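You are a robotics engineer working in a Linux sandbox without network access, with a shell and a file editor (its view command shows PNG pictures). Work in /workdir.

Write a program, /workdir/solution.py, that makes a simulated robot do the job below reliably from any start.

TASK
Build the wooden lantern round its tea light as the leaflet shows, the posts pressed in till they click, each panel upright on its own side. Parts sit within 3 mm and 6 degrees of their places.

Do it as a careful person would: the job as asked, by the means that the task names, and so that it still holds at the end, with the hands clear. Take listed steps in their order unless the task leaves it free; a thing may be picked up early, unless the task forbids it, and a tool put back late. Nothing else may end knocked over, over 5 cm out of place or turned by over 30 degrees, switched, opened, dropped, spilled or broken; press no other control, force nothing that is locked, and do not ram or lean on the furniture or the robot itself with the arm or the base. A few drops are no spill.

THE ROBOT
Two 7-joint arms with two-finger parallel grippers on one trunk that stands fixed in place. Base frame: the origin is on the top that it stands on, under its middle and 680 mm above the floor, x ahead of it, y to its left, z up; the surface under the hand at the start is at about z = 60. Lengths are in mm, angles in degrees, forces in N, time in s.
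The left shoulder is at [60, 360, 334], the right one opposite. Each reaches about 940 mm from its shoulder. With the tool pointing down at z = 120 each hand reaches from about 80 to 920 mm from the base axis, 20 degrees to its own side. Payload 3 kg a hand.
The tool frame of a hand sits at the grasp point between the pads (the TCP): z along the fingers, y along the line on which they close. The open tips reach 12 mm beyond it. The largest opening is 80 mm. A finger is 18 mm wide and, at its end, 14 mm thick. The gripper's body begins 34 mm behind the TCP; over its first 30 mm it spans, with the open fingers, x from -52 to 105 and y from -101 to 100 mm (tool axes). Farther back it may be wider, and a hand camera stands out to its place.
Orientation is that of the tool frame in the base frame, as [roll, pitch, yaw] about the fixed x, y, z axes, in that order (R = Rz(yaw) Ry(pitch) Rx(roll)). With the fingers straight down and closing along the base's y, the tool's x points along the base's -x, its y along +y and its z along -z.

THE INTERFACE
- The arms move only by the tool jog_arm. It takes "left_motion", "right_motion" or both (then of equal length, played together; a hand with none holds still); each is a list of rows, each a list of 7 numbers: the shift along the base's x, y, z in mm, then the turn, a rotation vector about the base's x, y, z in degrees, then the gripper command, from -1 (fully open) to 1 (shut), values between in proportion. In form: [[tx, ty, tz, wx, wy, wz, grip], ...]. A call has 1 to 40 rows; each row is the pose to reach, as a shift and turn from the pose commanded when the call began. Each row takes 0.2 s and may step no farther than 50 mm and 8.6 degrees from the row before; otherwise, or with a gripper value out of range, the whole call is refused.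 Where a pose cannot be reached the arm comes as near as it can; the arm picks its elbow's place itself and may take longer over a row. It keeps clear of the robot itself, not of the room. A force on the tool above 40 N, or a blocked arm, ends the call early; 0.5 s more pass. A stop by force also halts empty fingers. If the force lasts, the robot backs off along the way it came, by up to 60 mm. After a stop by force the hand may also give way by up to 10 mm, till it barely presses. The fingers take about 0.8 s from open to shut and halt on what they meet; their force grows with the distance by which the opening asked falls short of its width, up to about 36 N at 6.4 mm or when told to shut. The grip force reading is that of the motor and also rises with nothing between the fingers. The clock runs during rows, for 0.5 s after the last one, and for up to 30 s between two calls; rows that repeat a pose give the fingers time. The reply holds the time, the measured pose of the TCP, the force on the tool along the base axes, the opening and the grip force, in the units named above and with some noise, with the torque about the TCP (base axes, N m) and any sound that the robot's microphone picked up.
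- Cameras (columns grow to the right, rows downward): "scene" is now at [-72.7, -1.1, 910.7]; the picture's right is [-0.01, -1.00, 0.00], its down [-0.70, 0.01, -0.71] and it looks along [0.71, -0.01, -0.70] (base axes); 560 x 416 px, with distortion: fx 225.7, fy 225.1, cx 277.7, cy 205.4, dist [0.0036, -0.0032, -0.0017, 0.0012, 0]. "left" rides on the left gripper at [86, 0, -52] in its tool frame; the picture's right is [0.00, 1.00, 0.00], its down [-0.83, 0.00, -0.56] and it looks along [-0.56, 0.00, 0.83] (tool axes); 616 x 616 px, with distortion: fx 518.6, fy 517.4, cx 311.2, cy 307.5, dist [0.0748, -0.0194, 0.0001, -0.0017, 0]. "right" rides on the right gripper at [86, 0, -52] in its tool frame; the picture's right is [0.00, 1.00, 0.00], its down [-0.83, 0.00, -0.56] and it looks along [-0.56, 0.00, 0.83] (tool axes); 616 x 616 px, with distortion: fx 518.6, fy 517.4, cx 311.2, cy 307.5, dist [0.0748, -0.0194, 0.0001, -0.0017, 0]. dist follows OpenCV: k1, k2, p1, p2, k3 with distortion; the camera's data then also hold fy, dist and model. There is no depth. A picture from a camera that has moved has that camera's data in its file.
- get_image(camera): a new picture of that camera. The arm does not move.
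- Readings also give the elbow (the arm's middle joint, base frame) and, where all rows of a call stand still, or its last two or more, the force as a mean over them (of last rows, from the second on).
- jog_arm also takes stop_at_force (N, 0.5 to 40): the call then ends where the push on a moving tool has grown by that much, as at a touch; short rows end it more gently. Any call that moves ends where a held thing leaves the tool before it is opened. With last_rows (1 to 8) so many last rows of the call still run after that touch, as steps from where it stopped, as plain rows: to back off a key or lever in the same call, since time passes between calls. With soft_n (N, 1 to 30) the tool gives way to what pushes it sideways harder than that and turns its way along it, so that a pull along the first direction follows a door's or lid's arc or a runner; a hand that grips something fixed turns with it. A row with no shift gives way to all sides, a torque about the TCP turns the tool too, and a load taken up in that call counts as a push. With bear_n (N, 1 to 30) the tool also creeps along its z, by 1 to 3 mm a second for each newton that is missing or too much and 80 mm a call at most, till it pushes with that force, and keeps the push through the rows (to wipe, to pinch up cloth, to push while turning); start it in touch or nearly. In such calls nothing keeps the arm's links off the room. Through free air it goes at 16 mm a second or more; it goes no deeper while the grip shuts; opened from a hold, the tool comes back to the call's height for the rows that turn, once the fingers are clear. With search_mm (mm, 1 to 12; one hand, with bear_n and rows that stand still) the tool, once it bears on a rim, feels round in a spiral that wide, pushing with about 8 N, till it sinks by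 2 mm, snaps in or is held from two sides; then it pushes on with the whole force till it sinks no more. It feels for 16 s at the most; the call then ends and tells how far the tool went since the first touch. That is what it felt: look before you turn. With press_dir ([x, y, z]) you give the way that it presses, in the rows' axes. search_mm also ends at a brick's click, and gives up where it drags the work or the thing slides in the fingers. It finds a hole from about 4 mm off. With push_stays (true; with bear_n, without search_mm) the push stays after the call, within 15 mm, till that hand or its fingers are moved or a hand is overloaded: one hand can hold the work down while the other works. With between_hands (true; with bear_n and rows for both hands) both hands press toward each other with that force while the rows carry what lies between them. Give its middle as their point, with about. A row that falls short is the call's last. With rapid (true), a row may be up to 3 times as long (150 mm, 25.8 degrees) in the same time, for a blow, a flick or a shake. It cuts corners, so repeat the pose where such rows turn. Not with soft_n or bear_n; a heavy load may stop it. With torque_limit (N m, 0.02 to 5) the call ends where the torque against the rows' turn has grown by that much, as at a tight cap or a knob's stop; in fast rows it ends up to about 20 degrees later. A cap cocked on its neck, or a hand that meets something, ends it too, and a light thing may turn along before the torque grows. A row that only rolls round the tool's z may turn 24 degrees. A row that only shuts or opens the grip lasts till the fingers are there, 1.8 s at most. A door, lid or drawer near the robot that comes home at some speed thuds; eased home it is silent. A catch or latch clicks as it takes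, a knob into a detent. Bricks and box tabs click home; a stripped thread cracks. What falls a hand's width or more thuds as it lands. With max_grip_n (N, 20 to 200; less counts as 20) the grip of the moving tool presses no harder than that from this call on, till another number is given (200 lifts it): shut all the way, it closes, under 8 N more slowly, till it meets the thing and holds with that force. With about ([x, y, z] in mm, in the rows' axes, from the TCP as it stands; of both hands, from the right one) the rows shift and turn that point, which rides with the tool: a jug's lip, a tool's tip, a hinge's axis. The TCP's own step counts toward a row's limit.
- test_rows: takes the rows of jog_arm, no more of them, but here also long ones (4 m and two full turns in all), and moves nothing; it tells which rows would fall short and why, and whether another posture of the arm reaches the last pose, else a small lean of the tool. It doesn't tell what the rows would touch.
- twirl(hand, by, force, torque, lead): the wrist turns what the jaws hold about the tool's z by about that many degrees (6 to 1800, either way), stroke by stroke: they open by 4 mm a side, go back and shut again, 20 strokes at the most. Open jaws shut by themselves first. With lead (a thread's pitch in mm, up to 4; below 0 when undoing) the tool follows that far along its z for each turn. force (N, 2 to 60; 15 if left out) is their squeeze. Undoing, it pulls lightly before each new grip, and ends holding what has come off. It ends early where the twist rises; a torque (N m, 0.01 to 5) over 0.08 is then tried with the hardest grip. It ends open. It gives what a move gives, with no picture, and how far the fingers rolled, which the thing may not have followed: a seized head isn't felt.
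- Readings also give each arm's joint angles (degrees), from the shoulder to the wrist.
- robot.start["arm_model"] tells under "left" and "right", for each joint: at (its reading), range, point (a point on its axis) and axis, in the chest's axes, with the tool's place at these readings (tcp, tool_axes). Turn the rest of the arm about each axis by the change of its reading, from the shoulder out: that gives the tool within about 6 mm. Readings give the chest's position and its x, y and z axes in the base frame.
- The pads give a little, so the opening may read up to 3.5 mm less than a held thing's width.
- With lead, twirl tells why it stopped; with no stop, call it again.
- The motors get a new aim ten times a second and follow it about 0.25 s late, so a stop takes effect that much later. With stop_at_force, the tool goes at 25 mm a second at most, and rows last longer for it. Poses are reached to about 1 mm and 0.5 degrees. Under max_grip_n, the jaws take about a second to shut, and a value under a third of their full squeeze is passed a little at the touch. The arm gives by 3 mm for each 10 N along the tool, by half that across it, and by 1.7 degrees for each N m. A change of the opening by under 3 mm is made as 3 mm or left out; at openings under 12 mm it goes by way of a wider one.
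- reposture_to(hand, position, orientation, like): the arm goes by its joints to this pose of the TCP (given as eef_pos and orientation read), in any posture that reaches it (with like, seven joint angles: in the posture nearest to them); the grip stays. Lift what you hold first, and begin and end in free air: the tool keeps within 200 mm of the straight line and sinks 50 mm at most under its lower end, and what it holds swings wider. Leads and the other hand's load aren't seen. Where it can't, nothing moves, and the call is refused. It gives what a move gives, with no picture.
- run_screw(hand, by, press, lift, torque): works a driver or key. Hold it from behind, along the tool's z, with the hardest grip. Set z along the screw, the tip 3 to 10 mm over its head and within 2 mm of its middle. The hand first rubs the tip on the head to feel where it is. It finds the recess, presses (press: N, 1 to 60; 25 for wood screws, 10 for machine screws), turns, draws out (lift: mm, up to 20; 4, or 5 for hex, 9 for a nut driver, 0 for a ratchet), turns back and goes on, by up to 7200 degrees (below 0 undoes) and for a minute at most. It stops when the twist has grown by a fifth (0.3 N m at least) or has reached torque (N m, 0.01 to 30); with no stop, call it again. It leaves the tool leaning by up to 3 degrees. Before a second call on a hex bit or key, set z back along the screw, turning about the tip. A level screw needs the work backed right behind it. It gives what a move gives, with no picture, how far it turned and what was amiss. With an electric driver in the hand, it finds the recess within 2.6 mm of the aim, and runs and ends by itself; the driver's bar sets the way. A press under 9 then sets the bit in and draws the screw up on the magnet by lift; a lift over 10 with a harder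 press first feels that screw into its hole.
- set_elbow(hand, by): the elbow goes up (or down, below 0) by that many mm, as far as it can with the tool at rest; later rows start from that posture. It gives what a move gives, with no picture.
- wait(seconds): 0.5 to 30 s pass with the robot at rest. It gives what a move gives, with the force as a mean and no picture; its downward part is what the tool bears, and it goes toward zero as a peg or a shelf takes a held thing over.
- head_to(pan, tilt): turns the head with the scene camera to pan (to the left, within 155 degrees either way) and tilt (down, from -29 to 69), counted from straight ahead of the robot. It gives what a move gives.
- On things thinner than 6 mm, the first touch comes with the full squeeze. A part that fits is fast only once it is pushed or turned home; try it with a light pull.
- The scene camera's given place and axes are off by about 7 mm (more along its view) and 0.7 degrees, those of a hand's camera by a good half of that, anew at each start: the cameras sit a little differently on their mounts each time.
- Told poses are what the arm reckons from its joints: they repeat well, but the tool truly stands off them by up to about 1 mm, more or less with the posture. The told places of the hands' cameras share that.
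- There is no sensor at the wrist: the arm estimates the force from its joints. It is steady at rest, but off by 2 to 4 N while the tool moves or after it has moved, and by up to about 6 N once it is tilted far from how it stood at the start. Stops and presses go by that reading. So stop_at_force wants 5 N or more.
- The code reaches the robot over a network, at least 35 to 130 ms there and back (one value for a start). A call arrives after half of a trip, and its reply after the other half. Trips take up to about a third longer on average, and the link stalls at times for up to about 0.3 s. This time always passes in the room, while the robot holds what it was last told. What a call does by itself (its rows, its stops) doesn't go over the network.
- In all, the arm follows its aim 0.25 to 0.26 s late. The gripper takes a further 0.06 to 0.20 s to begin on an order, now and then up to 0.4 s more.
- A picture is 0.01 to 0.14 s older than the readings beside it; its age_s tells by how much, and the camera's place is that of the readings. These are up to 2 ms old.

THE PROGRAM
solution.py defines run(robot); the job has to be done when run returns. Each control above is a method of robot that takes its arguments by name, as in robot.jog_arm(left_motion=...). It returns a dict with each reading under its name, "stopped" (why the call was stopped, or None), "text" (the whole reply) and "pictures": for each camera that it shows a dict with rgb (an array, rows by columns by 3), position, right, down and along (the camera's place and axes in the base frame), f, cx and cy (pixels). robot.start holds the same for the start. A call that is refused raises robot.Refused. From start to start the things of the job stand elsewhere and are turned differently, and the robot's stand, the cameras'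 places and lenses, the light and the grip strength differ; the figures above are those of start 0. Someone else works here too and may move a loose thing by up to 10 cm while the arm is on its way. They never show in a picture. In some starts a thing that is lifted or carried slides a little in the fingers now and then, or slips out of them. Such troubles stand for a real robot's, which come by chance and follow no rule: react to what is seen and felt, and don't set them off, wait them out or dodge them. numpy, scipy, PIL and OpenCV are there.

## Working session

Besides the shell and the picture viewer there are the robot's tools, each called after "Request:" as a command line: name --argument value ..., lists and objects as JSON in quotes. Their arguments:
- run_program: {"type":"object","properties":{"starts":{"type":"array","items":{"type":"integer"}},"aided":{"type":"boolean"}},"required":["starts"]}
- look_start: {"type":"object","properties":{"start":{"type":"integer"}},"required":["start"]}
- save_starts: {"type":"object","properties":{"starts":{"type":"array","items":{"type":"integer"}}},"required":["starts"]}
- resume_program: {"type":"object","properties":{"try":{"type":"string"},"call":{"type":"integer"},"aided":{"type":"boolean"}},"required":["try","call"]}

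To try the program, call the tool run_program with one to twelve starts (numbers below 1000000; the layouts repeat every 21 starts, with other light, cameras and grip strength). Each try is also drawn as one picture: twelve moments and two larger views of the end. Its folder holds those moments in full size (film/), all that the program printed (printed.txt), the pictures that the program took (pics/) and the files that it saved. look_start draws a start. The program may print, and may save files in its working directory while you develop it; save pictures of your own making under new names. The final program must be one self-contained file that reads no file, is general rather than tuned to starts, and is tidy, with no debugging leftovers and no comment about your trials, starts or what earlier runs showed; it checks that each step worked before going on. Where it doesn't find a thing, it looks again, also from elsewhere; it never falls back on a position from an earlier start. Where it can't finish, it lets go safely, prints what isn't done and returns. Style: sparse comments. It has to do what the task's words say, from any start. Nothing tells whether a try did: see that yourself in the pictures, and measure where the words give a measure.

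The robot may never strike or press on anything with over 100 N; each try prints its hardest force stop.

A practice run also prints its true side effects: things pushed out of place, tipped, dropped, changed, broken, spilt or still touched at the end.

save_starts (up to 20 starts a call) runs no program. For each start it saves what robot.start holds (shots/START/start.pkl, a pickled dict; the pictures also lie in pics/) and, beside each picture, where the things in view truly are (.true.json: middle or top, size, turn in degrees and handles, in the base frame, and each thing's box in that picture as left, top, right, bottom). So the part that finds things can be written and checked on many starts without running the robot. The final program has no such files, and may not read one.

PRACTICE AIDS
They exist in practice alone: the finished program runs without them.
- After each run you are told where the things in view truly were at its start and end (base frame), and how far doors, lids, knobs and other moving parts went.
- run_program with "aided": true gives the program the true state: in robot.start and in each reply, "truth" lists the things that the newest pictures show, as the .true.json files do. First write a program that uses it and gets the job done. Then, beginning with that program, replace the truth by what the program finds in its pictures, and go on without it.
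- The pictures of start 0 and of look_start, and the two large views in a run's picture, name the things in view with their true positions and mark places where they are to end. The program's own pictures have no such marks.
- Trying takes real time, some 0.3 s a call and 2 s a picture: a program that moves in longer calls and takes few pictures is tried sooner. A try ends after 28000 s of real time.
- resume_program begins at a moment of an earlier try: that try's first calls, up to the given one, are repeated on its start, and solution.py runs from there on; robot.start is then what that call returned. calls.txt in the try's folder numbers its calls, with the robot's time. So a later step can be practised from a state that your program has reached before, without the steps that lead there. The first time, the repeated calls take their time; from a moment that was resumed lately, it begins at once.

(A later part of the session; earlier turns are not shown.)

```bash
cd /workdir && cat src/g_job.py
```

```text
# ---------------------------------------------------------------- ways to hold the parts

Grip = collections.namedtuple("Grip", "pose width opening cost")
Handling = collections.namedtuple("Handling", "height width opening turns yaws tilts entry force")
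HANDLING = {
    "spot": Handling(16.5, 0, 0, 4, (0, 30, 60), (0, 15, 30, 45, 58), 0, FULL_SQUEEZE),  # pressed on with shut fingers
    "tea light": Handling(18.8, 37, 56, 12, (0,), (0, 10, 20, 28, 36), 4, 20),  # thin plastic
    "post": Handling(89, 18, 38, 4, (0,), (0, 10, 20, 30, 40), 8, FULL_SQUEEZE),
    "roof": Handling(24, 24, 46, 4, (0, 30, 60), (0, 12, 24), 8, FULL_SQUEEZE),
    **{name: Handling(82, 4, 24, 2, (0,), (0, 9, 18), 90, 30) for name in PANELS},
}
FLAT = turn(X * 90), turn(X * -90)
PANEL_RIM = np.vstack([lattice((-24, 0, 24), [0], (7, 82)), lattice((-29, 29), [0], (16, 45, 74))])
SPARE = {  # for fallen parts: points to hold, tool axes to swing round from, depths short of the points, width, opening
    "post": [(np.outer((20, 38, 56, 74, 89), Z), [DOWN], (0, 4, 8), 18, 34)],
    "tea light": [([Z * 8.5], [DOWN], (0, 4, 8, 12), 37, 54), ([Z * 20.5], [DOWN], [0], 37, 54),
                  ([[18, 0, 8.5]], FLAT, [0], 17, 30)],
    "roof": [([Z * 24], [DOWN], [0], 24, 46), (lattice([50], (-30, 0, 30), [3]), FLAT, [0], 6, 26)],
    **{name: [(np.outer((14, 30, 45, 60, 75), Z), [turn(Z * 90)], (3, 6, 8, 9, 10), 73, 80),
              (PANEL_RIM, [DOWN], [0], 4, 22)] for name in PANELS},
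}


def columns(grips):
    return Grip(*map(np.array, zip(*grips)))


@functools.cache
def turnings(kind):
    n = HANDLING[kind].turns
    return np.array([pose(yaw=360 * k / n) for k in range(n)])


@functools.cache
def working_grips(kind):
    """Tool poses in the part's frame from above; on low things the lower corner of the fingertips keeps its height."""
    how, grips = HANDLING[kind], []
    for yaw, tilt in itertools.product(how.yaws, sorted({sign * tilt for tilt in how.tilts for sign in (1, -1)})):
        axes = turn(Z * yaw) @ DOWN @ turn(Y * tilt)
        rise = (np.abs(axes[2]) @ [9.5, 0, 11.5] - 11.5) * (how.height < 20)
        grips.append(Grip(pose(Z * (how.height + rise), axes=axes), how.width, how.opening, 0.0))
    return grips


@functools.cache
def all_grips(kind, spare):
    grips = list(working_grips(kind))
    for points, frames, backs, width, opening in SPARE[kind] if spare else ():
        for point, axes, pitch, back in itertools.product(points, frames, range(0, 360, 15), backs):
            T = pose(point, axes=axes @ turn(Y * pitch)) @ pose(-Z * back)
            if not Thing("hand", T, hand_shape(opening)).holds(SHAPES[kind].cloud, 2).any():
                grips.append(Grip(T, width, opening, 2 + back / 3))
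    return [grip._replace(pose=turning @ grip.pose) for grip in grips for turning in turnings(kind)]


def swept(opening):
    """The room that a hand takes up while it comes or goes along its fingers."""
    return hand_shape(round(opening)).boxes + [0, 0, -35, 0, 0, 35]


def separation(T, boxes, others):
    """The least gap between some boxes and others that stand in each of the poses T."""
    own, theirs = np.broadcast_to(np.eye(3), (len(T), 3, 3)), T[:, :3, :3].transpose(0, 2, 1)
    axes = np.concatenate([own, theirs, np.cross(own[:, :, None], theirs[:, None]).reshape(-1, 9, 3)], 1)
    axes /= norm(axes, axis=2, keepdims=True) + 1e-6
    local = axes @ T[:, :3, :3]
    apart = (axes @ boxes[:, :3].T)[..., None] - (local @ others[:, :3].T + axes @ T[:, :3, 3:])[:, :, None]
    extent = (np.abs(axes) @ boxes[:, 3:].T)[..., None] + (np.abs(local) @ others[:, 3:].T)[:, :, None]
    return (np.abs(apart) - extent).max(1).min((1, 2))


def crowding(held, takers):
    """What it costs to take a part by each of some grips while the other hand holds it."""
    gaps = np.zeros(len(takers.cost))
    for opening in set(takers.opening):
        alike = takers.opening == opening
        gaps[alike] = separation(inv(held.pose) @ takers.pose[alike], swept(min(held.width + 15, 80)), swept(opening))
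    return np.where(gaps > 8, 8 * ramp(gaps, 30, 8) ** 2, np.inf)


# ---------------------------------------------------------------- planning the steps

SEATS = {
    "tea light": [pose(Z * RECESS_FLOOR)],
    "post": [pose([*corner, BASE_TOP - TENON]) for corner in CORNERS],
    "roof": [pose(Z * (BASE_TOP - TENON + POST_BODY_TOP))],
    **{name: [pose(turn(Z * a) @ [PITCH, 0, BASE_TOP], a + 90) for a in (0, 90, 180, 270)] for name in PANELS},
}
STEPS = ("tea light", *["post"] * 4, *PANELS, "roof")
SIDE_FROM_FIR = {"fir": 0, "house": 1, "heart": 2, "star": 3}  # as in the leaflet: anticlockwise, seen from above
STANDOFF, HAND_OVER_COST = 110.0, 10.0

Plan = collections.namedtuple("Plan", "cost arm thing grip q seat")


def tools_at(kind, poses, grips):
    """The tool's pose for each grip, each pose of the part and each of its turnings."""
    return np.array(poses)[:, None] @ turnings(kind) @ columns(grips).pose[:, None, None]


def approach(goals):
    return [goals @ pose(-Z * back) for back in (STANDOFF, 45, 0)]


def slant(tools):
    return np.degrees(np.arccos(np.clip(-tools[..., 2, 2], -1, 1)))


def hover_height(kind):
    """How high above its seat a part arrives."""
    return max(HANDLING[kind].entry + 35, 130 - SEATS[kind][0][2, 3])


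def argmin(cost):
    return np.unravel_index(cost.argmin(), cost.shape)


def cheapest(plans):
    """The best of the plans that can be carried out, if there is one."""
    return min((plan for plan in plans if plan and np.isfinite(plan.cost)), key=lambda plan: plan.cost, default=None)


def turned_grip(kind, index, turning):
    grip = working_grips(kind)[index]
    return grip._replace(pose=turnings(kind)[turning] @ grip.pose)


def held_by(arm):
    return Grip(inv(arm.grip), arm.hold, arm.hold + 15, 0.0)


class Planner:
    def __init__(self, world, arms, lantern):
        self.world, self.arms, self.lantern = world, arms, lantern
        self.fitted, self.setbacks, self.rng = [], 0, np.random.default_rng(0)
        kit = np.vstack([thing.cloud for thing in world.but() if abs(thing.at[1]) < AREA[1][1]])
        self.table = lattice(*(np.arange(values.min() + 40, values.max() - 39, 15) for values in kit.T[:2]), [world.z])

    @property
    def todo(self):
        return STEPS[len(self.fitted):]

    def varied(self, cost):
        """After setbacks, other ways than the cheapest get their turn."""
        return cost + self.rng.random(cost.shape) * min(max(self.setbacks - 1, 0), 5)

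    def pick_costs(self, arm, things):
        kind = things[0].kind
        goals = tools_at(kind, [thing.T for thing in things], working_grips(kind))
        cost, q = arm.obstacles().stations(approach(goals) + [shifted(goals, Z * 50)], HANDLING[kind].opening)
        return cost + slant(goals) / 16, q

    def place_costs(self, arm, kind, seats, grips, *left_out):
        goals = tools_at(kind, seats, grips)
        path = [shifted(goals, Z * f * hover_height(kind)) for f in (1, 0.4, 0)]
        cost, q = arm.obstacles(*left_out).stations(path, np.minimum(columns(grips).width + 15, 80)[:, None, None])
        return cost + slant(goals) / 16, q

    def open_seats(self, kind):
        sides = dict(self.fitted)
        if kind in PANELS and "fir" in sides:
            return [(sides["fir"] + SIDE_FROM_FIR[kind]) % 4]
        return [k for k in range(len(SEATS[kind])) if (kind, k) not in self.fitted]

    def seat_poses(self, kind):
        return [self.lantern.T @ SEATS[kind][k] for k in self.open_seats(kind)]

    def outlook(self, sites):
        """What the steps to come would cost, for each site of the lantern and each side that the fir may take."""
        total = np.zeros((len(sites), 4))
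        for kind in dict.fromkeys(self.todo):
            things, indices = self.world.all(kind), self.open_seats(kind)
            seats = [site @ SEATS[kind][k] for site in sites for k in indices]
            cost = np.full(len(seats), 100.0 if kind == self.todo[0] else 20.0)
            for arm in self.arms if things else ():
                picks = self.pick_costs(arm, things)[0].min((1, 2))
                usable = picks < min(picks.min() + 6, np.inf)
                if usable.any():
                    grips = list(itertools.compress(working_grips(kind), usable))
                    places = self.place_costs(arm, kind, seats, grips, self.lantern, *things)[0]
                    cost = np.minimum(cost, (picks[usable, None] + places.min(2)).min(0))
            cost = cost.reshape(len(sites), -1)
            if kind in PANELS and len(indices) == 4:
                total += np.roll(cost, -SIDE_FROM_FIR[kind], 1)
            else:
                total += cost.sum(1, keepdims=True)
        return total

    def next_seats(self):
        kind = self.todo[0]
        return [self.outlook([self.lantern.T])[0].argmin()] if kind == "fir" else self.open_seats(kind)

    def plan_fetch(self):
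        """The best way to fetch the next part; of several seats, the most awkward one is filled first."""
        kind, indices = self.todo[0], self.next_seats()
        things, grips = self.world.all(kind), working_grips(kind)
        seats, plans = [self.lantern.T @ SEATS[kind][k] for k in indices], collections.defaultdict(list)
        for arm in self.arms:
            picks, q = self.pick_costs(arm, things)
            picks = self.varied(picks + np.abs(q - arm.q).max(3) / 400)
            places = self.place_costs(arm, kind, seats, grips, *things[:kind != "post"])[0].min(2)
            for index, place in zip(indices, places.T):
                cost = picks + place[:, None, None]
                g, t, s = argmin(cost)
                plans[index].append(Plan(cost.min(), arm, things[t], turned_grip(kind, g, s), q[g, t, s], index))
        return max(filter(None, map(cheapest, plans.values())), key=lambda plan: plan.cost, default=None)

    def takeovers(self, arm, thing, held, depth):
        """The grips by which the other hand may take a part, and what each costs for each way that it is held."""
        takers = [grip for grip in all_grips(thing.kind, depth > 1) if grip.cost < 3.1]
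        onward = columns(takers).cost + self.onward(arm.other, thing, takers, depth - 1)
        return takers, HAND_OVER_COST + onward + [crowding(grip, columns(takers)) for grip in held]

    def onward(self, arm, thing, held, depth):
        """For each way of holding a part: the cost of seating it, with up to `depth` hand-overs."""
        cost, upright = np.full(len(held), np.inf), slant(columns(held).pose) < 62
        if upright.any():
            grips = list(itertools.compress(held, upright))
            cost[upright] = self.place_costs(arm, thing.kind, self.seat_poses(thing.kind), grips, thing)[0].min((1, 2))
        return np.minimum(cost, self.takeovers(arm, thing, held, depth)[1].min(1)) if depth else cost

    def plan_rescue(self, thing):
        """The best way to take up a fallen part so that it can be brought to its seat."""
        grips = [grip for grip in all_grips(thing.kind, True) if slant(thing.T @ grip.pose) < 62]
        goals, picks = thing.T @ columns(grips).pose, []
        for arm in self.arms:
            cost, q = arm.obstacles().stations(approach(goals), columns(grips).opening)
            picks.append((arm, self.varied(cost + columns(grips).cost + slant(goals) / 16), q))
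        best = None
        for depth, (arm, cost, q) in itertools.product((1, 2), picks):
            usable = cost.argsort()[:min(150, np.isfinite(cost).sum())]
            if len(usable) and (not best or best.cost > depth * HAND_OVER_COST * (depth > 1) + 8):
                total = cost[usable] + self.onward(arm, thing, [grips[k] for k in usable], depth)
                k = usable[total.argmin()]
                best = cheapest([best, Plan(total.min(), arm, thing, grips[k], q[k], None)])
        return best

    def plan_hand_over(self, giver):
        """The posture in which to offer the part, and the other hand's plan for taking it."""
        thing, taker, rng, options = giver.load, giver.other, self.rng, []
        takers, cost = self.takeovers(giver, thing, [giver_grip := held_by(giver)], 1)
        if not np.isfinite(cost.min()):
            takers, cost = self.takeovers(giver, thing, [giver_grip], 2)
        cost, room = self.varied(cost[0]), giver.obstacles()
        for k in cost.argsort()[:min(4, np.isfinite(cost).sum())]:
            axes = Rotation.random(3000, random_state=rng).as_matrix()
            axes = axes[(giver.side * axes[:, 1] @ (giver_grip.pose[:3, 2] - takers[k].pose[:3, 2])).argsort()[:300]]
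            spots = rng.uniform([280, -200, self.world.z + 150], [680, 200, self.world.z + 420], (len(axes), 3))
            parts = np.array([pose(spot, axes=R) for spot, R in zip(spots, axes)]) @ pose(-thing.shape.middle)
            give, give_q = room.stations([parts @ giver_grip.pose @ pose(-Z * back) for back in (0, 70)], giver.width)
            take, take_q = taker.obstacles().stations(approach(parts @ takers[k].pose), takers[k].opening)
            total = cost[k] + give + take + (spots[:, 2] - self.world.z) / 80
            total += 20 * ramp(room.tree.query(spots)[0], 130, 70)
            options += [(total[n], give_q[n], take_q[n], takers[k]) for n in np.nonzero(np.isfinite(total))[0]]
        for total, give_q, take_q, grip in sorted(options, key=lambda option: option[0])[:60]:
            goal = giver.chain.forward(give_q[None]) @ giver.grip @ grip.pose
            postures = np.vstack([take_q, taker.chain.solve(goal, take_q[None])[0]])
            if Obstacles(taker, [], give_q).from_arm(postures).min() > 25:
                return give_q, Plan(total, taker, thing, grip, take_q, None)
        raise Blocked(f"the {thing.kind} cannot be handed over")

    def clutter(self, left_out):
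        """The points of each other thing on the table."""
        feet = [circle(MAST[0, 3])] + [circle(130, arm.chain.shoulder[:2]) for arm in self.arms]
        return [thing.cloud for thing in self.world.but(left_out)] + [level(foot, self.world.z) for foot in feet]

    def free_spots(self, thing):
        room = cKDTree(np.vstack(self.clutter(thing))[:, :2]).query(self.table[:, :2])[0]
        return self.table[np.argsort(-room)[:60:5]]

    def sites(self, thing, spins, apart, shunned=None):
        """Places that a thing can slide straight to, well within reach and away from what is shunned."""
        here, others = thing.T, self.clutter(thing)
        cloud, firsts = np.vstack(others), np.cumsum([0, *map(len, others[:-1])])
        tall = np.vstack([MAST[:1, :3], cloud[cloud[:, 2] > self.world.z + 100]])
        points = np.vstack([thing.middle[:2], circle(30, thing.middle[:2], 8),
                            self.table[norm(self.table - thing.middle, axis=1) < 320, :2]])
        reach = np.array([norm(points - arm.chain.shoulder[:2], axis=1) for arm in self.arms])
        strain = 3 * (ramp(reach, 560, 900) + ramp(reach, 400, 150)) + norm(points - points[0], axis=1) / 1000
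        strain += ramp(cdist(points, tall[::5, :2]).min(1), 240, 80)
        if shunned is not None:
            strain += 3 * ramp(cdist(points, shunned[::5, :2]).min(1), 240, 40)

        def room(T):
            gaps = np.abs(apply(inv(T), cloud) - thing.shape.middle) - np.ptp(thing.shape.cloud, axis=0) / 2
            return np.minimum.reduceat(gaps.max(1), firsts)

        def clear(site):
            way = offset(here, site)
            return all((room(nudged(here, way * f)) > needed).all() for f in np.linspace(1, 0.05, 20))

        spins = spins if thing is self.lantern and len(self.fitted) > 1 else (0,)  # turning it needs a post to hold
        sites, needed = [], np.minimum(8, room(here) - 1)
        for spin, ranking in itertools.product(spins, (strain.max(0), *strain)):
            chosen = []
            for point in points[ranking.argsort()]:
                site = nudged(here, [*(point - points[0]), 0, 0, 0, spin])
                if all(norm(offset(site, other)) > apart for other in sites + chosen) and clear(site):
                    chosen.append(site)
                    if len(chosen) == (2 if len(spins) > 1 else 4):
                        break
            sites += chosen
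        return sites

    def plan_moving(self, thing, handles, sites):
        """How to hold or press on one of the handles so as to slide the thing to the first site that allows it."""
        kind = handles[0].kind
        goals = tools_at(kind, [handle.T for handle in handles], working_grips(kind))
        picks = [self.pick_costs(arm, handles) for arm in self.arms]
        for site in sites:
            way, plans = offset(thing.T, site), []
            for arm, (cost, q) in zip(self.arms, picks):
                best = np.unravel_index(cost.argsort(None)[:200], cost.shape)
                path = [nudged(thing.T, way * f) @ inv(thing.T) @ goals[best] for f in (0.25, 0.5, 0.75, 1)]
                path = [*approach(goals[best]), *path, shifted(path[-1], Z * 60)]
                total = self.varied(cost[best] + arm.obstacles(thing).stations(path, HANDLING[kind].opening)[0])
                g, t, s = np.array(best)[:, total.argmin()]
                plans.append(Plan(total.min(), arm, handles[t], turned_grip(kind, g, s), q[g, t, s], site))
            if cheapest(plans):
                return cheapest(plans)
        return None

    def handles(self, thing):
        """Where to hold the lantern by its newest parts, or else the spots to press on."""
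        if thing is self.lantern and self.fitted:
            return [Thing(kind, thing.T @ SEATS[kind][k]) for kind, k in self.fitted if kind == self.fitted[-1][0]]
        points = level(circle(40, n=8), BASE_TOP) if thing is self.lantern else SPARE[thing.kind][-1][0]
        points = np.unique(np.vstack([apply(thing.T @ pose(yaw=a), points) for a in (0, 180)]).round(), axis=0)
        near = cdist(points[:, :2], thing.cloud[:, :2]) < 13
        return [Thing("spot", pose([*point[:2], thing.cloud[under, 2].max()])) for point, under in zip(points, near)]

    def plan_slide(self):
        """How to slide the lantern to a site that makes the steps to come easier."""
        lantern = self.lantern
        sites = [lantern.T] + self.sites(lantern, (0, -22, 22, -45, 45), 20)
        outlook = self.outlook(sites).min(1)
        note('sites', [(*site[:2, 3].round(), round(yaw_of(site)), cost) for site, cost in sorted(zip(sites, outlook), key=lambda p: p[1])[:6]], outlook[0], len(sites))
        better = [sites[k] for k in outlook.argsort() if outlook[k] < outlook[0] - 3]
        return better and self.plan_moving(lantern, self.handles(lantern), better)

    def plan_room(self, part):
        """What to slide, the fallen part or the lantern, and how, so that the part can be taken up."""
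        def helps(thing, site):
            before = thing.T, part.T
            self.world.put(thing, site)
            plan = self.plan_rescue(part)
            thing.T, part.T = before
            return plan

        options = [(self.lantern, self.sites(self.lantern, (0, -45, 45, -90, 90), 60, part.cloud))]
        if part.kind != "roof" or not 35 < lean_of(part.T) < 90:  # a leaning roof would topple onto its knob
            options.insert(0, (part, self.sites(part, (), 45, np.vstack(self.clutter(part)))))
        rounds = [(True, option) for option in options]
        if all(thing.fallen for thing in self.world.all(part.kind)):
            rounds.append((False, options[self.setbacks % len(options)]))
        for at_once, (thing, sites) in rounds:
            useful = (site for site in sites
                      if norm(offset(thing.T, site)) > 20 and (not at_once or helps(thing, site)))
            if plan := self.plan_moving(thing, self.handles(thing), useful):
                return thing, plan
        return None
```

```bash
cd /workdir && cat src/h_job.py
```

```text
# ---------------------------------------------------------------- the job

class Job:
    def __init__(self, robot):
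        self.link, self.world = Link(robot), World()
        self.arms = left, right = [Arm(self.link, hand, self.world) for hand in HANDS]
        left.other, right.other = right, left
        self.lantern = self.planner = self.seat = None

    @property
    def carrier(self):
        return next((arm for arm in self.arms if arm.load), None)

    def overview(self, arm):
        """Pictures of the arm's half of the table from high above."""
        views = []
        arm.other.park()
        for x, y, z, pitch in (250, 170, 560, 30), (470, 170, 580, 34), (560, 170, 530, 10), (400, 560, 680, 20):
            R = DOWN @ turn(Y * pitch)
            arm.travel(arm.posture(pose([x, arm.side * y, z] - R @ CAMERA[:3, 3], axes=R)))
            views.append(arm.look())
        return views

    def survey(self):
        world, views, motions = self.world, [], {}
        for arm in self.arms:
            arm.squeeze, rise = -0.5, 480 - arm.tool[2, 3]
            motions[arm.hand + "_motion"] = [[0, 0, rise * k / 10, 0, 0, 0, arm.squeeze] for k in range(1, 11)]
        self.link.call("jog_arm", **motions)
        for arm in self.arms:
            views += self.overview(arm)
            align_on_fingers(views[-4:])
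        world.find_table(views)
        for n in range(4):
            world.things = [Thing(kind, pose()) for kind in KIT]
            for thing in world.things:
                thing.lost = True
                world.find(views, thing)
            world.z += calibrate(views, world.but())
            note('table', world.z, [a.mount for a in self.arms])
            if n and world.complete():
                break
            found = [thing.at for thing in world.but() if thing.kind != "leaflet"] or [[500, 0, world.z]]
            for arm in self.arms[::-1]:
                for _ in range(2):
                    point = np.mean(found, 0) * [1, 0, 0] + [0, arm.side * (60 + 70 * n), world.z + 20]
                    views.append(arm.look_at(point, 400, [view for view in views if view.mount is arm.mount][3:]))
            world.z += calibrate(views, world.but())
        world.things = [thing for thing in world.things if not thing.lost or thing.kind in STEPS]
        note('\n'.join(f'{t.kind} {t.at} {yaw_of(t.T):.0f} {t.lost}' for t in world.things))
        keep('survey', views, world.things)
        if not world.all("base"):
            raise Trouble("the base was not found")
        self.lantern = world.all("base")[0]
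        self.planner = Planner(world, self.arms, self.lantern)

    def views_of(self, points, distance):
        """Pictures from several sides, by the hand that holds a part or else by the one that is better placed."""
        points, views = np.clip(points, [*AREA[0], -999], [880, AREA[1][1], 999]), []
        arm = self.carrier or min(self.arms, key=lambda arm: arm.viewpoint(points.mean(0), distance, ())[0])
        if arm.load and arm.load.kind == "roof":  # it fills that hand's picture
            arm = arm.other
        for point in points:
            if np.isfinite(arm.viewpoint(point, distance, views)[0]):
                views.append(arm.look_at(point, distance, views))
        return views

    def look_for(self, thing, reach):
        world, last = self.world, thing.T
        if reach:
            views = self.views_of([*thing.middle[:2], world.z + 20] + level(circle(reach - 130, n=4), 0), 380)
        else:
            views = [view for arm in self.arms for view in self.overview(arm)]
        if not views:
            return
        world.review(views, [arm.load for arm in self.arms])
        for other in world.things:
            if other.lost and not other.fallen:
                world.find(views, other, reach, also=[other.T])
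        keep('round', views, world.but())
        if thing.lost and thing.kind in SEATS:
            thing.fallen, likely = True, [last, *self.planner.seat_poses(thing.kind)]
            for trial in world.candidates(views, thing, reach, 0.8 * FAIR, likely)[:3]:
                thing.T, thing.lost = trial.T, False
                world.refine_fallen(thing, self.views_of([thing.middle] * 3, 230), views, last)
                keep('close', thing.views, [thing], world.but())
                if not thing.lost:
                    return
            thing.T = last

    def look_round(self):
        """Looks for what is no longer where it was, first near its last place and then all over the table."""
        for thing in sorted(self.world.things, key=lambda thing: thing is not self.lantern):
            for reach in (130, 260, None) if thing.kind in (self.lantern.kind, self.planner.todo[0]) else ():
                if thing.lost:
                    self.look_for(thing, reach)
            if thing.lost and thing.kind in (self.lantern.kind, self.planner.todo[0]):
                self.planner.setbacks += 4
                raise Trouble(f"the {thing.kind} was not found")

    def grasp(self, plan, part_of=None):
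        arm, thing, grip, target = plan.arm, plan.thing, plan.grip, part_of or plan.thing
        within, views = inv(target.T) @ thing.T, list(target.views)
        arm.open(grip.opening)
        arm.travel(plan.q)
        for back, shift in (STANDOFF, 6), (60, 2), (28, 1.5):
            arm.go(target.T @ within @ grip.pose @ pose(-Z * back))
            views.append(arm.look())
            keep('pick', views[-1:], [target], self.world.things)
            self.world.track(views, target, shift)
        thing.T = target.T @ within
        arm.go(thing.T @ grip.pose @ pose(-Z * 4))
        arm.go(thing.T @ grip.pose, 0.6, 1.5)
        arm.shut(HANDLING[thing.kind].force)
        if abs(arm.width - grip.width) > 2.5:
            target.lost = target is not arm.other.load
            raise Trouble(f"the {thing.kind} is not between the fingers")

    def take(self, plan):
        """Grips a part; the jaws centre it and square it up."""
        arm, thing, nominal = plan.arm, plan.thing, inv(plan.grip.pose)
        self.grasp(plan)
        error = offset(nominal, inv(arm.tool) @ thing.T) * [1, 0, 1, 0, 1, 0]
        arm.load, arm.grip, arm.hold = thing, nudged(nominal, error), arm.width
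        self.seat, thing.views = plan.seat, []

    def pick(self, plan):
        note('=== plan', plan.thing.kind, plan.cost, plan.arm.hand, plan.seat, plan.q, plan.grip.pose[:3, 3], plan.grip.pose[:3, 2], plan.grip.width, 'RESCUE' * plan.thing.fallen)
        plan.arm.other.park()
        self.take(plan)
        if plan.thing.fallen:
            self.draw_clear(plan.arm)
        else:
            plan.thing.origin = plan.thing.T
        plan.arm.move(Z * 50, step=12)
        plan.arm.rise()

    def draw_clear(self, arm):
        """Lifts a part off the lantern; if the lantern comes along, sets it down again and rocks the part loose."""
        thing, lantern = arm.load, self.lantern
        if cdist(thing.cloud, lantern.cloud).min() > 20:
            return
        for rock in (0,) if thing.kind == "post" else (6, -12, 18, -24, 0):
            arm.move(Z * 24, step=4)
            views, others = [arm.look()], self.world.but(lantern)
            resting, raised = (Thing(lantern.kind, shifted(lantern.T, Z * z), lantern.shape) for z in (0, 20))
            raised.fallen = True
            stays, follows = settle(views, resting, others, 10), settle(views, raised, others, 8)
            keep('draw', views, [resting, raised], others)
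            note('draw clear', stays, follows, offset(lantern.T, raised.T))
            if follows < max(stays + 0.1, 0.48) or raised.at[2] < self.world.z + 8:
                return
            arm.move(-Z * 24, step=4, stop_at_force=6)
            arm.move(spin=rock * arm.tool[:3, 1], about=(thing.at - arm.tool[:3, 3]).tolist(), stop_at_force=10)
        arm.let_go()
        thing.lost = thing.fallen = True
        raise Trouble(f"the {thing.kind} is stuck in the lantern")

    def hand_over(self, giver):
        thing, (offer, plan) = giver.load, self.planner.plan_hand_over(giver)
        note('=== hand over', plan.cost, plan.arm.hand, plan.grip.pose[:3, 3], plan.grip.pose[:3, 2], plan.q, offer)
        giver.other.park()
        giver.travel(offer)
        self.check_grip(giver, giver.look())
        hand = Thing("hand", giver.tool, giver.shape)
        self.world.things.append(hand)
        thing.fallen = True
        try:
            self.take(plan)
        finally:
            self.world.things.remove(hand)
            thing.lost &= not self.carrier
        giver.let_go()
        giver.withdraw(70)
        giver.park()

    def slide(self, thing, plan):
        arm, way = plan.arm, offset(thing.T, plan.seat)
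        note('=== slide', thing.kind, arm.hand, plan.cost, way, plan.grip.pose[:3, 2], plan.thing.at)
        arm.other.park()
        self.grasp(plan, thing)
        grip = inv(arm.tool) @ thing.T
        if plan.grip.width:
            arm.move(way[:3], way[3:], step=8, about=(thing.at - arm.tool[:3, 3]).tolist(), stop_at_force=15)
        else:
            arm.move(-Z * 7, step=2)
            arm.move(way[:3], step=5, bear_n=8, press_dir=[0, 0, -1])
            arm.move(Z * 10)
        self.world.put(thing, nudged(thing.T, offset(thing.T, arm.tool @ grip) * [1, 1, 0, 0, 0, 1]))
        if plan.grip.width:
            arm.let_go()
        arm.rise()
        arm.open(38)
        for other in self.world.things:
            other.lost |= other is thing or other.fallen
        self.look_round()

    def check_grip(self, arm, view):
        """Finds how the part sits in the fingers, and whether it has slid."""
        load, axes = arm.load, arm.tool[:3, :3]
        others, slid = self.world.but(load), Thing(load.kind, load.T)
        firm = [0.4, 0.2, 0.3, 0.15, 0.2, 3 if load.kind == "roof" else 0.15]
        if load.kind == "roof":
            snap([view], load, others, flat_twists(1.5, 5))
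        fit([view], load, others, firm, axes, (6, 4, 3, 2, 1.5, 1.2), slid.T)
        for scale in 1, 0.35:
            x, z, pitch = (lattice(*[np.linspace(-scale, scale, 15)] * 3) * [7, 14, 12]).T[..., None]
            spin = pitch * axes[:, 1]
            shift = x * axes[:, 0] + z * axes[:, 2] + np.cross(np.radians(spin), slid.at - arm.tool[:3, 3])
            snap([view], slid, others, np.c_[shift, spin])
        fit([view], slid, others, [1.5, 0.2, 1.5, 0.15, 1.5, firm[5]], axes)
        note('load', offset(arm.grip, inv(arm.tool) @ load.T), match([view], load, others), 'or', offset(arm.grip, inv(arm.tool) @ slid.T), match([view], slid, others))
        (share, count), (slid_share, slid_count) = match([view], load, others), match([view], slid, others)
        more_edges = load.kind == "post" and slid_share * slid_count > 1.1 * share * count
        if slid_share > 0.5 and (slid_share > share + 0.12 or more_edges):
            load.T = slid.T
        arm.grip = inv(arm.tool) @ load.T

    def choose_seat(self, arm):
        """The seat, the part's turning in it and the posture above it, or nothing if none suits the grip."""
        kind, held = arm.load.kind, held_by(arm)
        indices = self.planner.next_seats() if self.seat is None else [self.seat]
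        if slant(held.pose) > 64:
            return None
        cost, q = self.planner.place_costs(arm, kind, [self.lantern.T @ SEATS[kind][k] for k in indices], [held])
        cost = self.planner.varied(cost + np.abs(q - arm.q).max(3) / 400)
        _, s, t = argmin(cost)
        return (SEATS[kind][indices[s]] @ turnings(kind)[t], q[0, s, t]) if np.isfinite(cost.min()) else None

    def place(self, arm, seat, q):
        thing, lantern, entry = arm.load, self.lantern, HANDLING[arm.load.kind].entry
        arm.other.park()
        arm.travel(q)
        for height, shift in (hover_height(thing.kind), 6), (entry + 16, 2), (entry + 3, 1), (entry + 3, 0):
            arm.go(shifted(lantern.T @ seat @ inv(arm.grip), Z * height), 0.45 if shift < 2 else 1.5)
            if arm.width < arm.hold - 0.5 and not self.planner.setbacks:
                raise Blocked(f"the {thing.kind} has slid in the fingers")
            if shift:
                view = arm.look()
                keep('place', [view], [lantern, thing], self.world.things)
                self.world.track([view], lantern, shift)
                self.check_grip(arm, view)
        self.fit_in(arm, seat)

    def fit_in(self, arm, seat):
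        thing, lantern, clicks = arm.load, self.lantern, self.link.clicks
        note('before', offset(thing.T, lantern.T @ seat))
        try:
            home = self.insert(arm, (lantern.T @ seat)[2, 3])
        finally:
            thing.clicked = self.link.clicks > clicks
        note('seated', home, thing.at[2] - (lantern.T @ seat)[2, 3], arm.force, thing.clicked)
        if arm.force[2] > 3.5:
            arm.move(Z * (arm.force[2] - 1) / 2.5)
        if not home and not thing.clicked:
            raise Blocked(f"the {thing.kind} did not go into its seat")
        arm.let_go()
        thing.T, thing.fallen = lantern.T @ seat, True
        if thing.kind == "post" and not thing.clicked:
            self.press_on_top(arm, thing)
        arm.move(Z * 60)
        self.confirm(arm, thing, seat)

    def insert(self, arm, seat_level):
        """Feels the part into its seat and pushes it down, up to a click; gives whether it got down."""
        thing, entry, lag, clicks = arm.load, HANDLING[arm.load.kind].entry, 0, self.link.clicks

        def height():
            return thing.at[2] - seat_level

        def silent():
            return self.link.clicks == clicks

        for _ in range(4):
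            lag -= arm.move(-2 * Z)[2]
            if lag > 2:
                break
        note('entry', lag, height(), arm.force)
        if lag > 1.4 and height() > 2 and silent():
            arm.move(rest=2, bear_n=10, search_mm=4, press_dir=[0, 0, -1])
            note('searched', height(), arm.force)
            if height() > entry - 2:
                return False
        if height() > 8 and silent():
            arm.move(-Z * (height() - 3), step=5, stop_at_force=12)
            if height() > 25:
                return False
        if silent():
            arm.move(-Z * min(height() + 1.5, 8), step=1.5)
        while thing.kind == "post" and silent() and arm.force[2] < 34 and height() > -4 and not self.link.stopped:
            arm.move(-3 * Z, step=1.5)
            note('push', height(), arm.force)
        return height() < (4 if thing.kind == "post" else 2)

    def press_on_top(self, arm, post):
        """Presses till the post clicks; one that tumbled and stays silent under the hardest push stands on its head."""
        clicks = self.link.clicks
        arm.move(Z * 45)
        arm.shut()
        top = apply(post.T, Z * POST_LENGTH)
        arm.go(pose(top + 8 * Z - 12 * arm.tool[:3, 2], axes=arm.tool[:3, :3]))
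        arm.move(-Z * 16, step=2)
        for _ in range(7):
            if self.link.clicks > clicks or self.link.stopped:
                break
            arm.move(-Z * 4, step=2)
        note('top press', arm.force, self.link.clicks - clicks)
        silent = self.link.clicks == clicks and self.link.stopped
        post.clicked = self.link.clicks > clicks or silent and not post.tumbled
        arm.move(Z * 25)
        arm.open(32)
        if silent and post.tumbled:
            post.T = end_for_end(post)
            raise Trouble("the post did not click")

    def confirm(self, arm, thing, seat):
        """Looks till the pictures show the part where it was let go."""
        world, lantern, views = self.world, self.lantern, [arm.look()]
        while True:
            thing.T = lantern.T @ seat
            settle(views, lantern, world.but(lantern), 4, 4)
            thing.T = lantern.T @ seat
            fit(views, thing, world.but(), [1, 1, 0.3, 0.3, 0.3, 0.5])
            share, count = match(views, thing, world.but())
            note('confirm', thing.kind, share, count, offset(lantern.T @ seat, thing.T), match(views, lantern, world.but(lantern)))
            keep('after', views[-1:], [lantern, thing], [])
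            if share > GOOD and count > 15 or len(views) > 2:
                break
            views.append(arm.look_at(thing.middle, 260, views))
        thing.lost = share < 0.45
        if thing.lost or not self.count_in(thing):
            thing.lost = True
            raise Trouble(f"the {thing.kind} does not show in its seat")

    def seat_of(self, thing, slack=1.0):
        """Which of the open seats a part sits in."""
        for index in self.planner.open_seats(thing.kind):
            T = inv(self.lantern.T @ SEATS[thing.kind][index]) @ thing.T
            errors = norm(T[:2, 3]), T[2, 3], lean_of(T), wrap(yaw_of(T), thing.shape.period or 1)
            if (np.abs(errors) < slack * np.array([2.8, 2, 3, 4])).all():
                return index
        return None

    def count_in(self, thing):
        """Makes the part one with the lantern if it is home."""
        kind, lantern, index = thing.kind, self.lantern, self.seat_of(thing)
        if index is None or kind == "post" and not thing.clicked:
            return False
        self.world.things.remove(thing)
        lantern.kind = "lantern"
        lantern.shape = lantern.shape.joined(thing.shape, SEATS[kind][index], kind != "tea light")
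        self.planner.fitted.append((kind, index))
        return True

    def put_back(self, arm):
        """Sets the part down where it came from, or else on a free piece of the table."""
        thing, lying = arm.load, pose(axes=DOWN) @ arm.grip
        foot = np.r_[apply(lying, thing.shape.middle)[:2], apply(lying, thing.shape.cloud)[:, 2].min()]
        spots = [thing.origin] + [pose(spot, yaw) @ shifted(lying, -foot)
                                  for spot in self.planner.free_spots(thing) for yaw in range(0, 360, 60)]
        cost, q = self.planner.place_costs(arm, thing.kind, spots, [held_by(arm)])
        cost[:, 1:] += 20
        _, s, t = argmin(cost)
        if np.isfinite(cost.min()):
            arm.other.park()
            arm.travel(q[0, s, t])
            arm.go(shifted(spots[s] @ turnings(thing.kind)[t] @ inv(arm.grip), Z * 25))
        self.set_down(arm)
        thing.fallen = s > 0 or not np.isfinite(cost.min())

    def set_down(self, arm):
        thing = arm.load
        for _ in range(3):
            arm.move(-Z * min(thing.cloud[:, 2].min() - self.world.z, 160), step=4, stop_at_force=6)
            if self.link.stopped:
                break
        arm.let_go()
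        thing.lost = thing.fallen = True
        arm.rise()

    def press_home(self, post, index):
        """Finishes a post that stands in a socket; pulling it could lift the base."""
        plan = self.planner.plan_moving(post, [post], [post.T])
        if not plan:
            raise Trouble("the post in its socket cannot be reached")
        plan.arm.other.park()
        self.take(plan)
        seat = SEATS["post"][index]
        self.fit_in(plan.arm, seat @ pose(yaw=90 * round(yaw_of(inv(self.lantern.T) @ post.T) / 90)))

    def recover(self, thing):
        """Does the next thing that a fallen part needs; gives False if there is no way."""
        index = self.seat_of(thing, 2.5)
        if self.count_in(thing):
            pass
        elif thing.kind == "post" and index is not None:
            self.press_home(thing, index)
        elif plan := self.planner.plan_rescue(thing):
            self.pick(plan)
        elif way := self.planner.plan_room(thing):
            self.slide(*way)
        else:
            return False
        return True

    def fetch(self):
        planner, kind = self.planner, self.planner.todo[0]
        if any(self.recover(thing) for thing in self.world.all(kind) if thing.fallen):
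            return
        plan = planner.plan_fetch()
        new_stage = not planner.setbacks and len(planner.fitted) in (1, 5)
        hard = not plan or plan.cost > 8 + planner.setbacks or new_stage and self.awkward()
        if hard and (slide := planner.plan_slide()):
            self.slide(self.lantern, slide)
            plan = planner.plan_fetch()
        plan = plan or cheapest(map(planner.plan_rescue, self.world.all(kind)))
        if not plan:
            raise Trouble(f"neither arm can fit the {kind}")
        self.pick(plan)

    def deliver(self):
        try:
            for _ in range(3):
                if way := self.choose_seat(self.carrier):
                    return self.place(self.carrier, *way)
                self.hand_over(self.carrier)
            raise Blocked("the part cannot be brought to its seat")
        except Blocked:
            self.back_off()
            self.put_back(self.carrier)
            raise

    def awkward(self):
        outlook = self.planner.outlook([self.lantern.T]).min()
        note('outlook', outlook)
        return outlook > 2 * len(self.planner.todo)

    def back_off(self):
        for thing in self.world.things:
            thing.lost |= thing.fallen and not self.carrier
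        for arm in sorted(self.arms, key=lambda arm: bool(arm.load)):
            if arm.load:
                self.draw_clear(arm)
            elif arm.squeeze > 0.9:
                arm.let_go()
            if not arm.load and arm.surroundings().from_boxes(arm.tool[None], arm.boxes()).min() < 30:
                arm.withdraw()
            arm.rise()

    def advance(self):
        self.look_round()
        if not self.carrier:
            self.fetch()
        if self.carrier:
            self.deliver()

    def build(self):
        if not any(attempt(self.survey) for _ in range(2)):
            return
        planner = self.planner
        while planner.todo and planner.setbacks < 14:
            todo = planner.todo
            if not attempt(self.advance):
                any(attempt(self.back_off) for _ in range(2))
            planner.setbacks = planner.setbacks + 1 if planner.todo == todo else 0

    def finish(self):
        attempt(self.back_off)
        for step in self.put_back, self.set_down:
            if self.carrier:
                attempt(step, self.carrier)
        for arm in self.arms:
            attempt(arm.park)
        todo = self.planner.todo if self.planner else STEPS
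        print("Not done: " + ", ".join(todo) + "." if todo else "The lantern is built.")


def attempt(step, *arguments):
    """Gives whether the step went through; odd pictures may also upset the sums."""
    try:
        step(*arguments)
    except (Trouble, ValueError, LookupError, ArithmeticError, cv2.error) as trouble:
        note('!!! TROUBLE', trouble, '' if isinstance(trouble, Trouble) else traceback.format_exc())
        print(f"Setback: {trouble}.")
        return False
    return True


def run(robot):
    job = Job(robot)
    job.build()
    job.finish()
```

```bash
cd /workdir && cat st.py && ls runs | sed 's/_start.*//' | sort | uniq -c | tail -14 && for r in 021 022 023 024 025 027 028; do python st.py $r 2>/dev/null | grep -o "^start[0-9]*\|SLIP [a-z]*[0-9]*" | tr '\n' ' ' | sed 's/start[0-9]* \(start\)/\1/g'; echo; done; grep -h peak runs/028_*/log.txt | tail -12
```

```text
import sys,glob,re,os
for d in sorted(glob.glob(f'/workdir/runs/{sys.argv[1]}_start*'),key=lambda d:int(d.split('start')[-1])):
    if not os.path.exists(d+'/log.txt'): print(d,'no log'); continue
    L=open(d+'/log.txt').read().split('\n'); out=[]; call=0; z=''
    for l in L:
        m=re.match(r'  #(\d+)',l)
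        if m:
            call=m.group(1); m=re.search(r' (jog|rep) . .*-> \[(.*?)\]',l)
            if m: z=m.group(1)[0]+'z'+m.group(2).split()[2].split('.')[0]
        if l.startswith('=== plan'): w=l[9:].replace('tea light','tea').split(); out.append(f'{w[0][:2]}{w[2][0].upper()}{float(w[1]):.0f}'+'r'*('RESCUE' in l))
        elif l.startswith('=== '): out.append(l.split()[1].upper())
        elif l.startswith('searched'): out.append('s')
        elif l.startswith('INJ'): out.append('INJ')
        elif l.startswith('top press'): out.append('TOP')
        elif l.startswith('!!!'):
            t=l[12:].replace('the ','')
            t=f'SLIP {z}' if 'slipped' in t else t[:48]
            if not (out and out[-1].endswith(t+']')): out.append(f'[#{call} {t}]')
        elif 'REFUSED' in l: out.append(f'REF#{call}')
        elif 'Error' in l: out.append(l[:100])
        elif l.startswith('cpu'): out.append(l.split('.')[0])
    p=open(d+'/printed.txt').read().strip().split('\n')
    print(d.split('/')[-1][4:],' '.join(out),'|',p[-1][:28])
      7 015
      4 016
      4 017
      6 018
      7 019
      7 020
      7 021
      6 022
      3 023
      5 024
      4 025
      4 026
     12 027
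     12 028
start120 SLIP jz186 start122 start124 start125 
start22 SLIP jz177 SLIP jz136 SLIP jz184 SLIP rz221 SLIP jz129 start25 SLIP rz149 SLIP jz198 SLIP jz165 SLIP jz180 SLIP jz184 SLIP rz184 start28 SLIP jz165 SLIP rz583 start36 SLIP rz207 SLIP jz292 SLIP rz283 start38 SLIP jz91 SLIP jz246 start41 SLIP jz200 SLIP jz203 SLIP jz269 SLIP rz280 SLIP jz208 
start28 SLIP jz115 SLIP rz224 start38 SLIP jz93 SLIP rz291 SLIP jz256 SLIP jz195 SLIP jz242 start41 SLIP jz238 SLIP jz246 SLIP rz280 SLIP jz182 
start24 SLIP jz40 SLIP jz150 start26 SLIP rz146 SLIP jz143 SLIP jz187 SLIP jz135 SLIP jz186 SLIP jz149 start30 SLIP jz182 SLIP jz187 start33 SLIP jz165 start42 SLIP jz247 SLIP jz246 SLIP jz247 
start47 SLIP jz128 SLIP jz74 start59 SLIP jz189 
start210 SLIP jz187 SLIP jz125 start212 SLIP jz203 SLIP jz205 SLIP jz183 start214 start216 start217 SLIP jz135 start219 SLIP jz135 start221 
start216 start220 SLIP rz249 start222 SLIP jz137 SLIP jz133 start224 start226 start228 start229 
peak 336
peak 262
peak 262
peak 338
peak 278
peak 322
peak 262
peak 329
peak 330
peak 372
peak 313
peak 311
```

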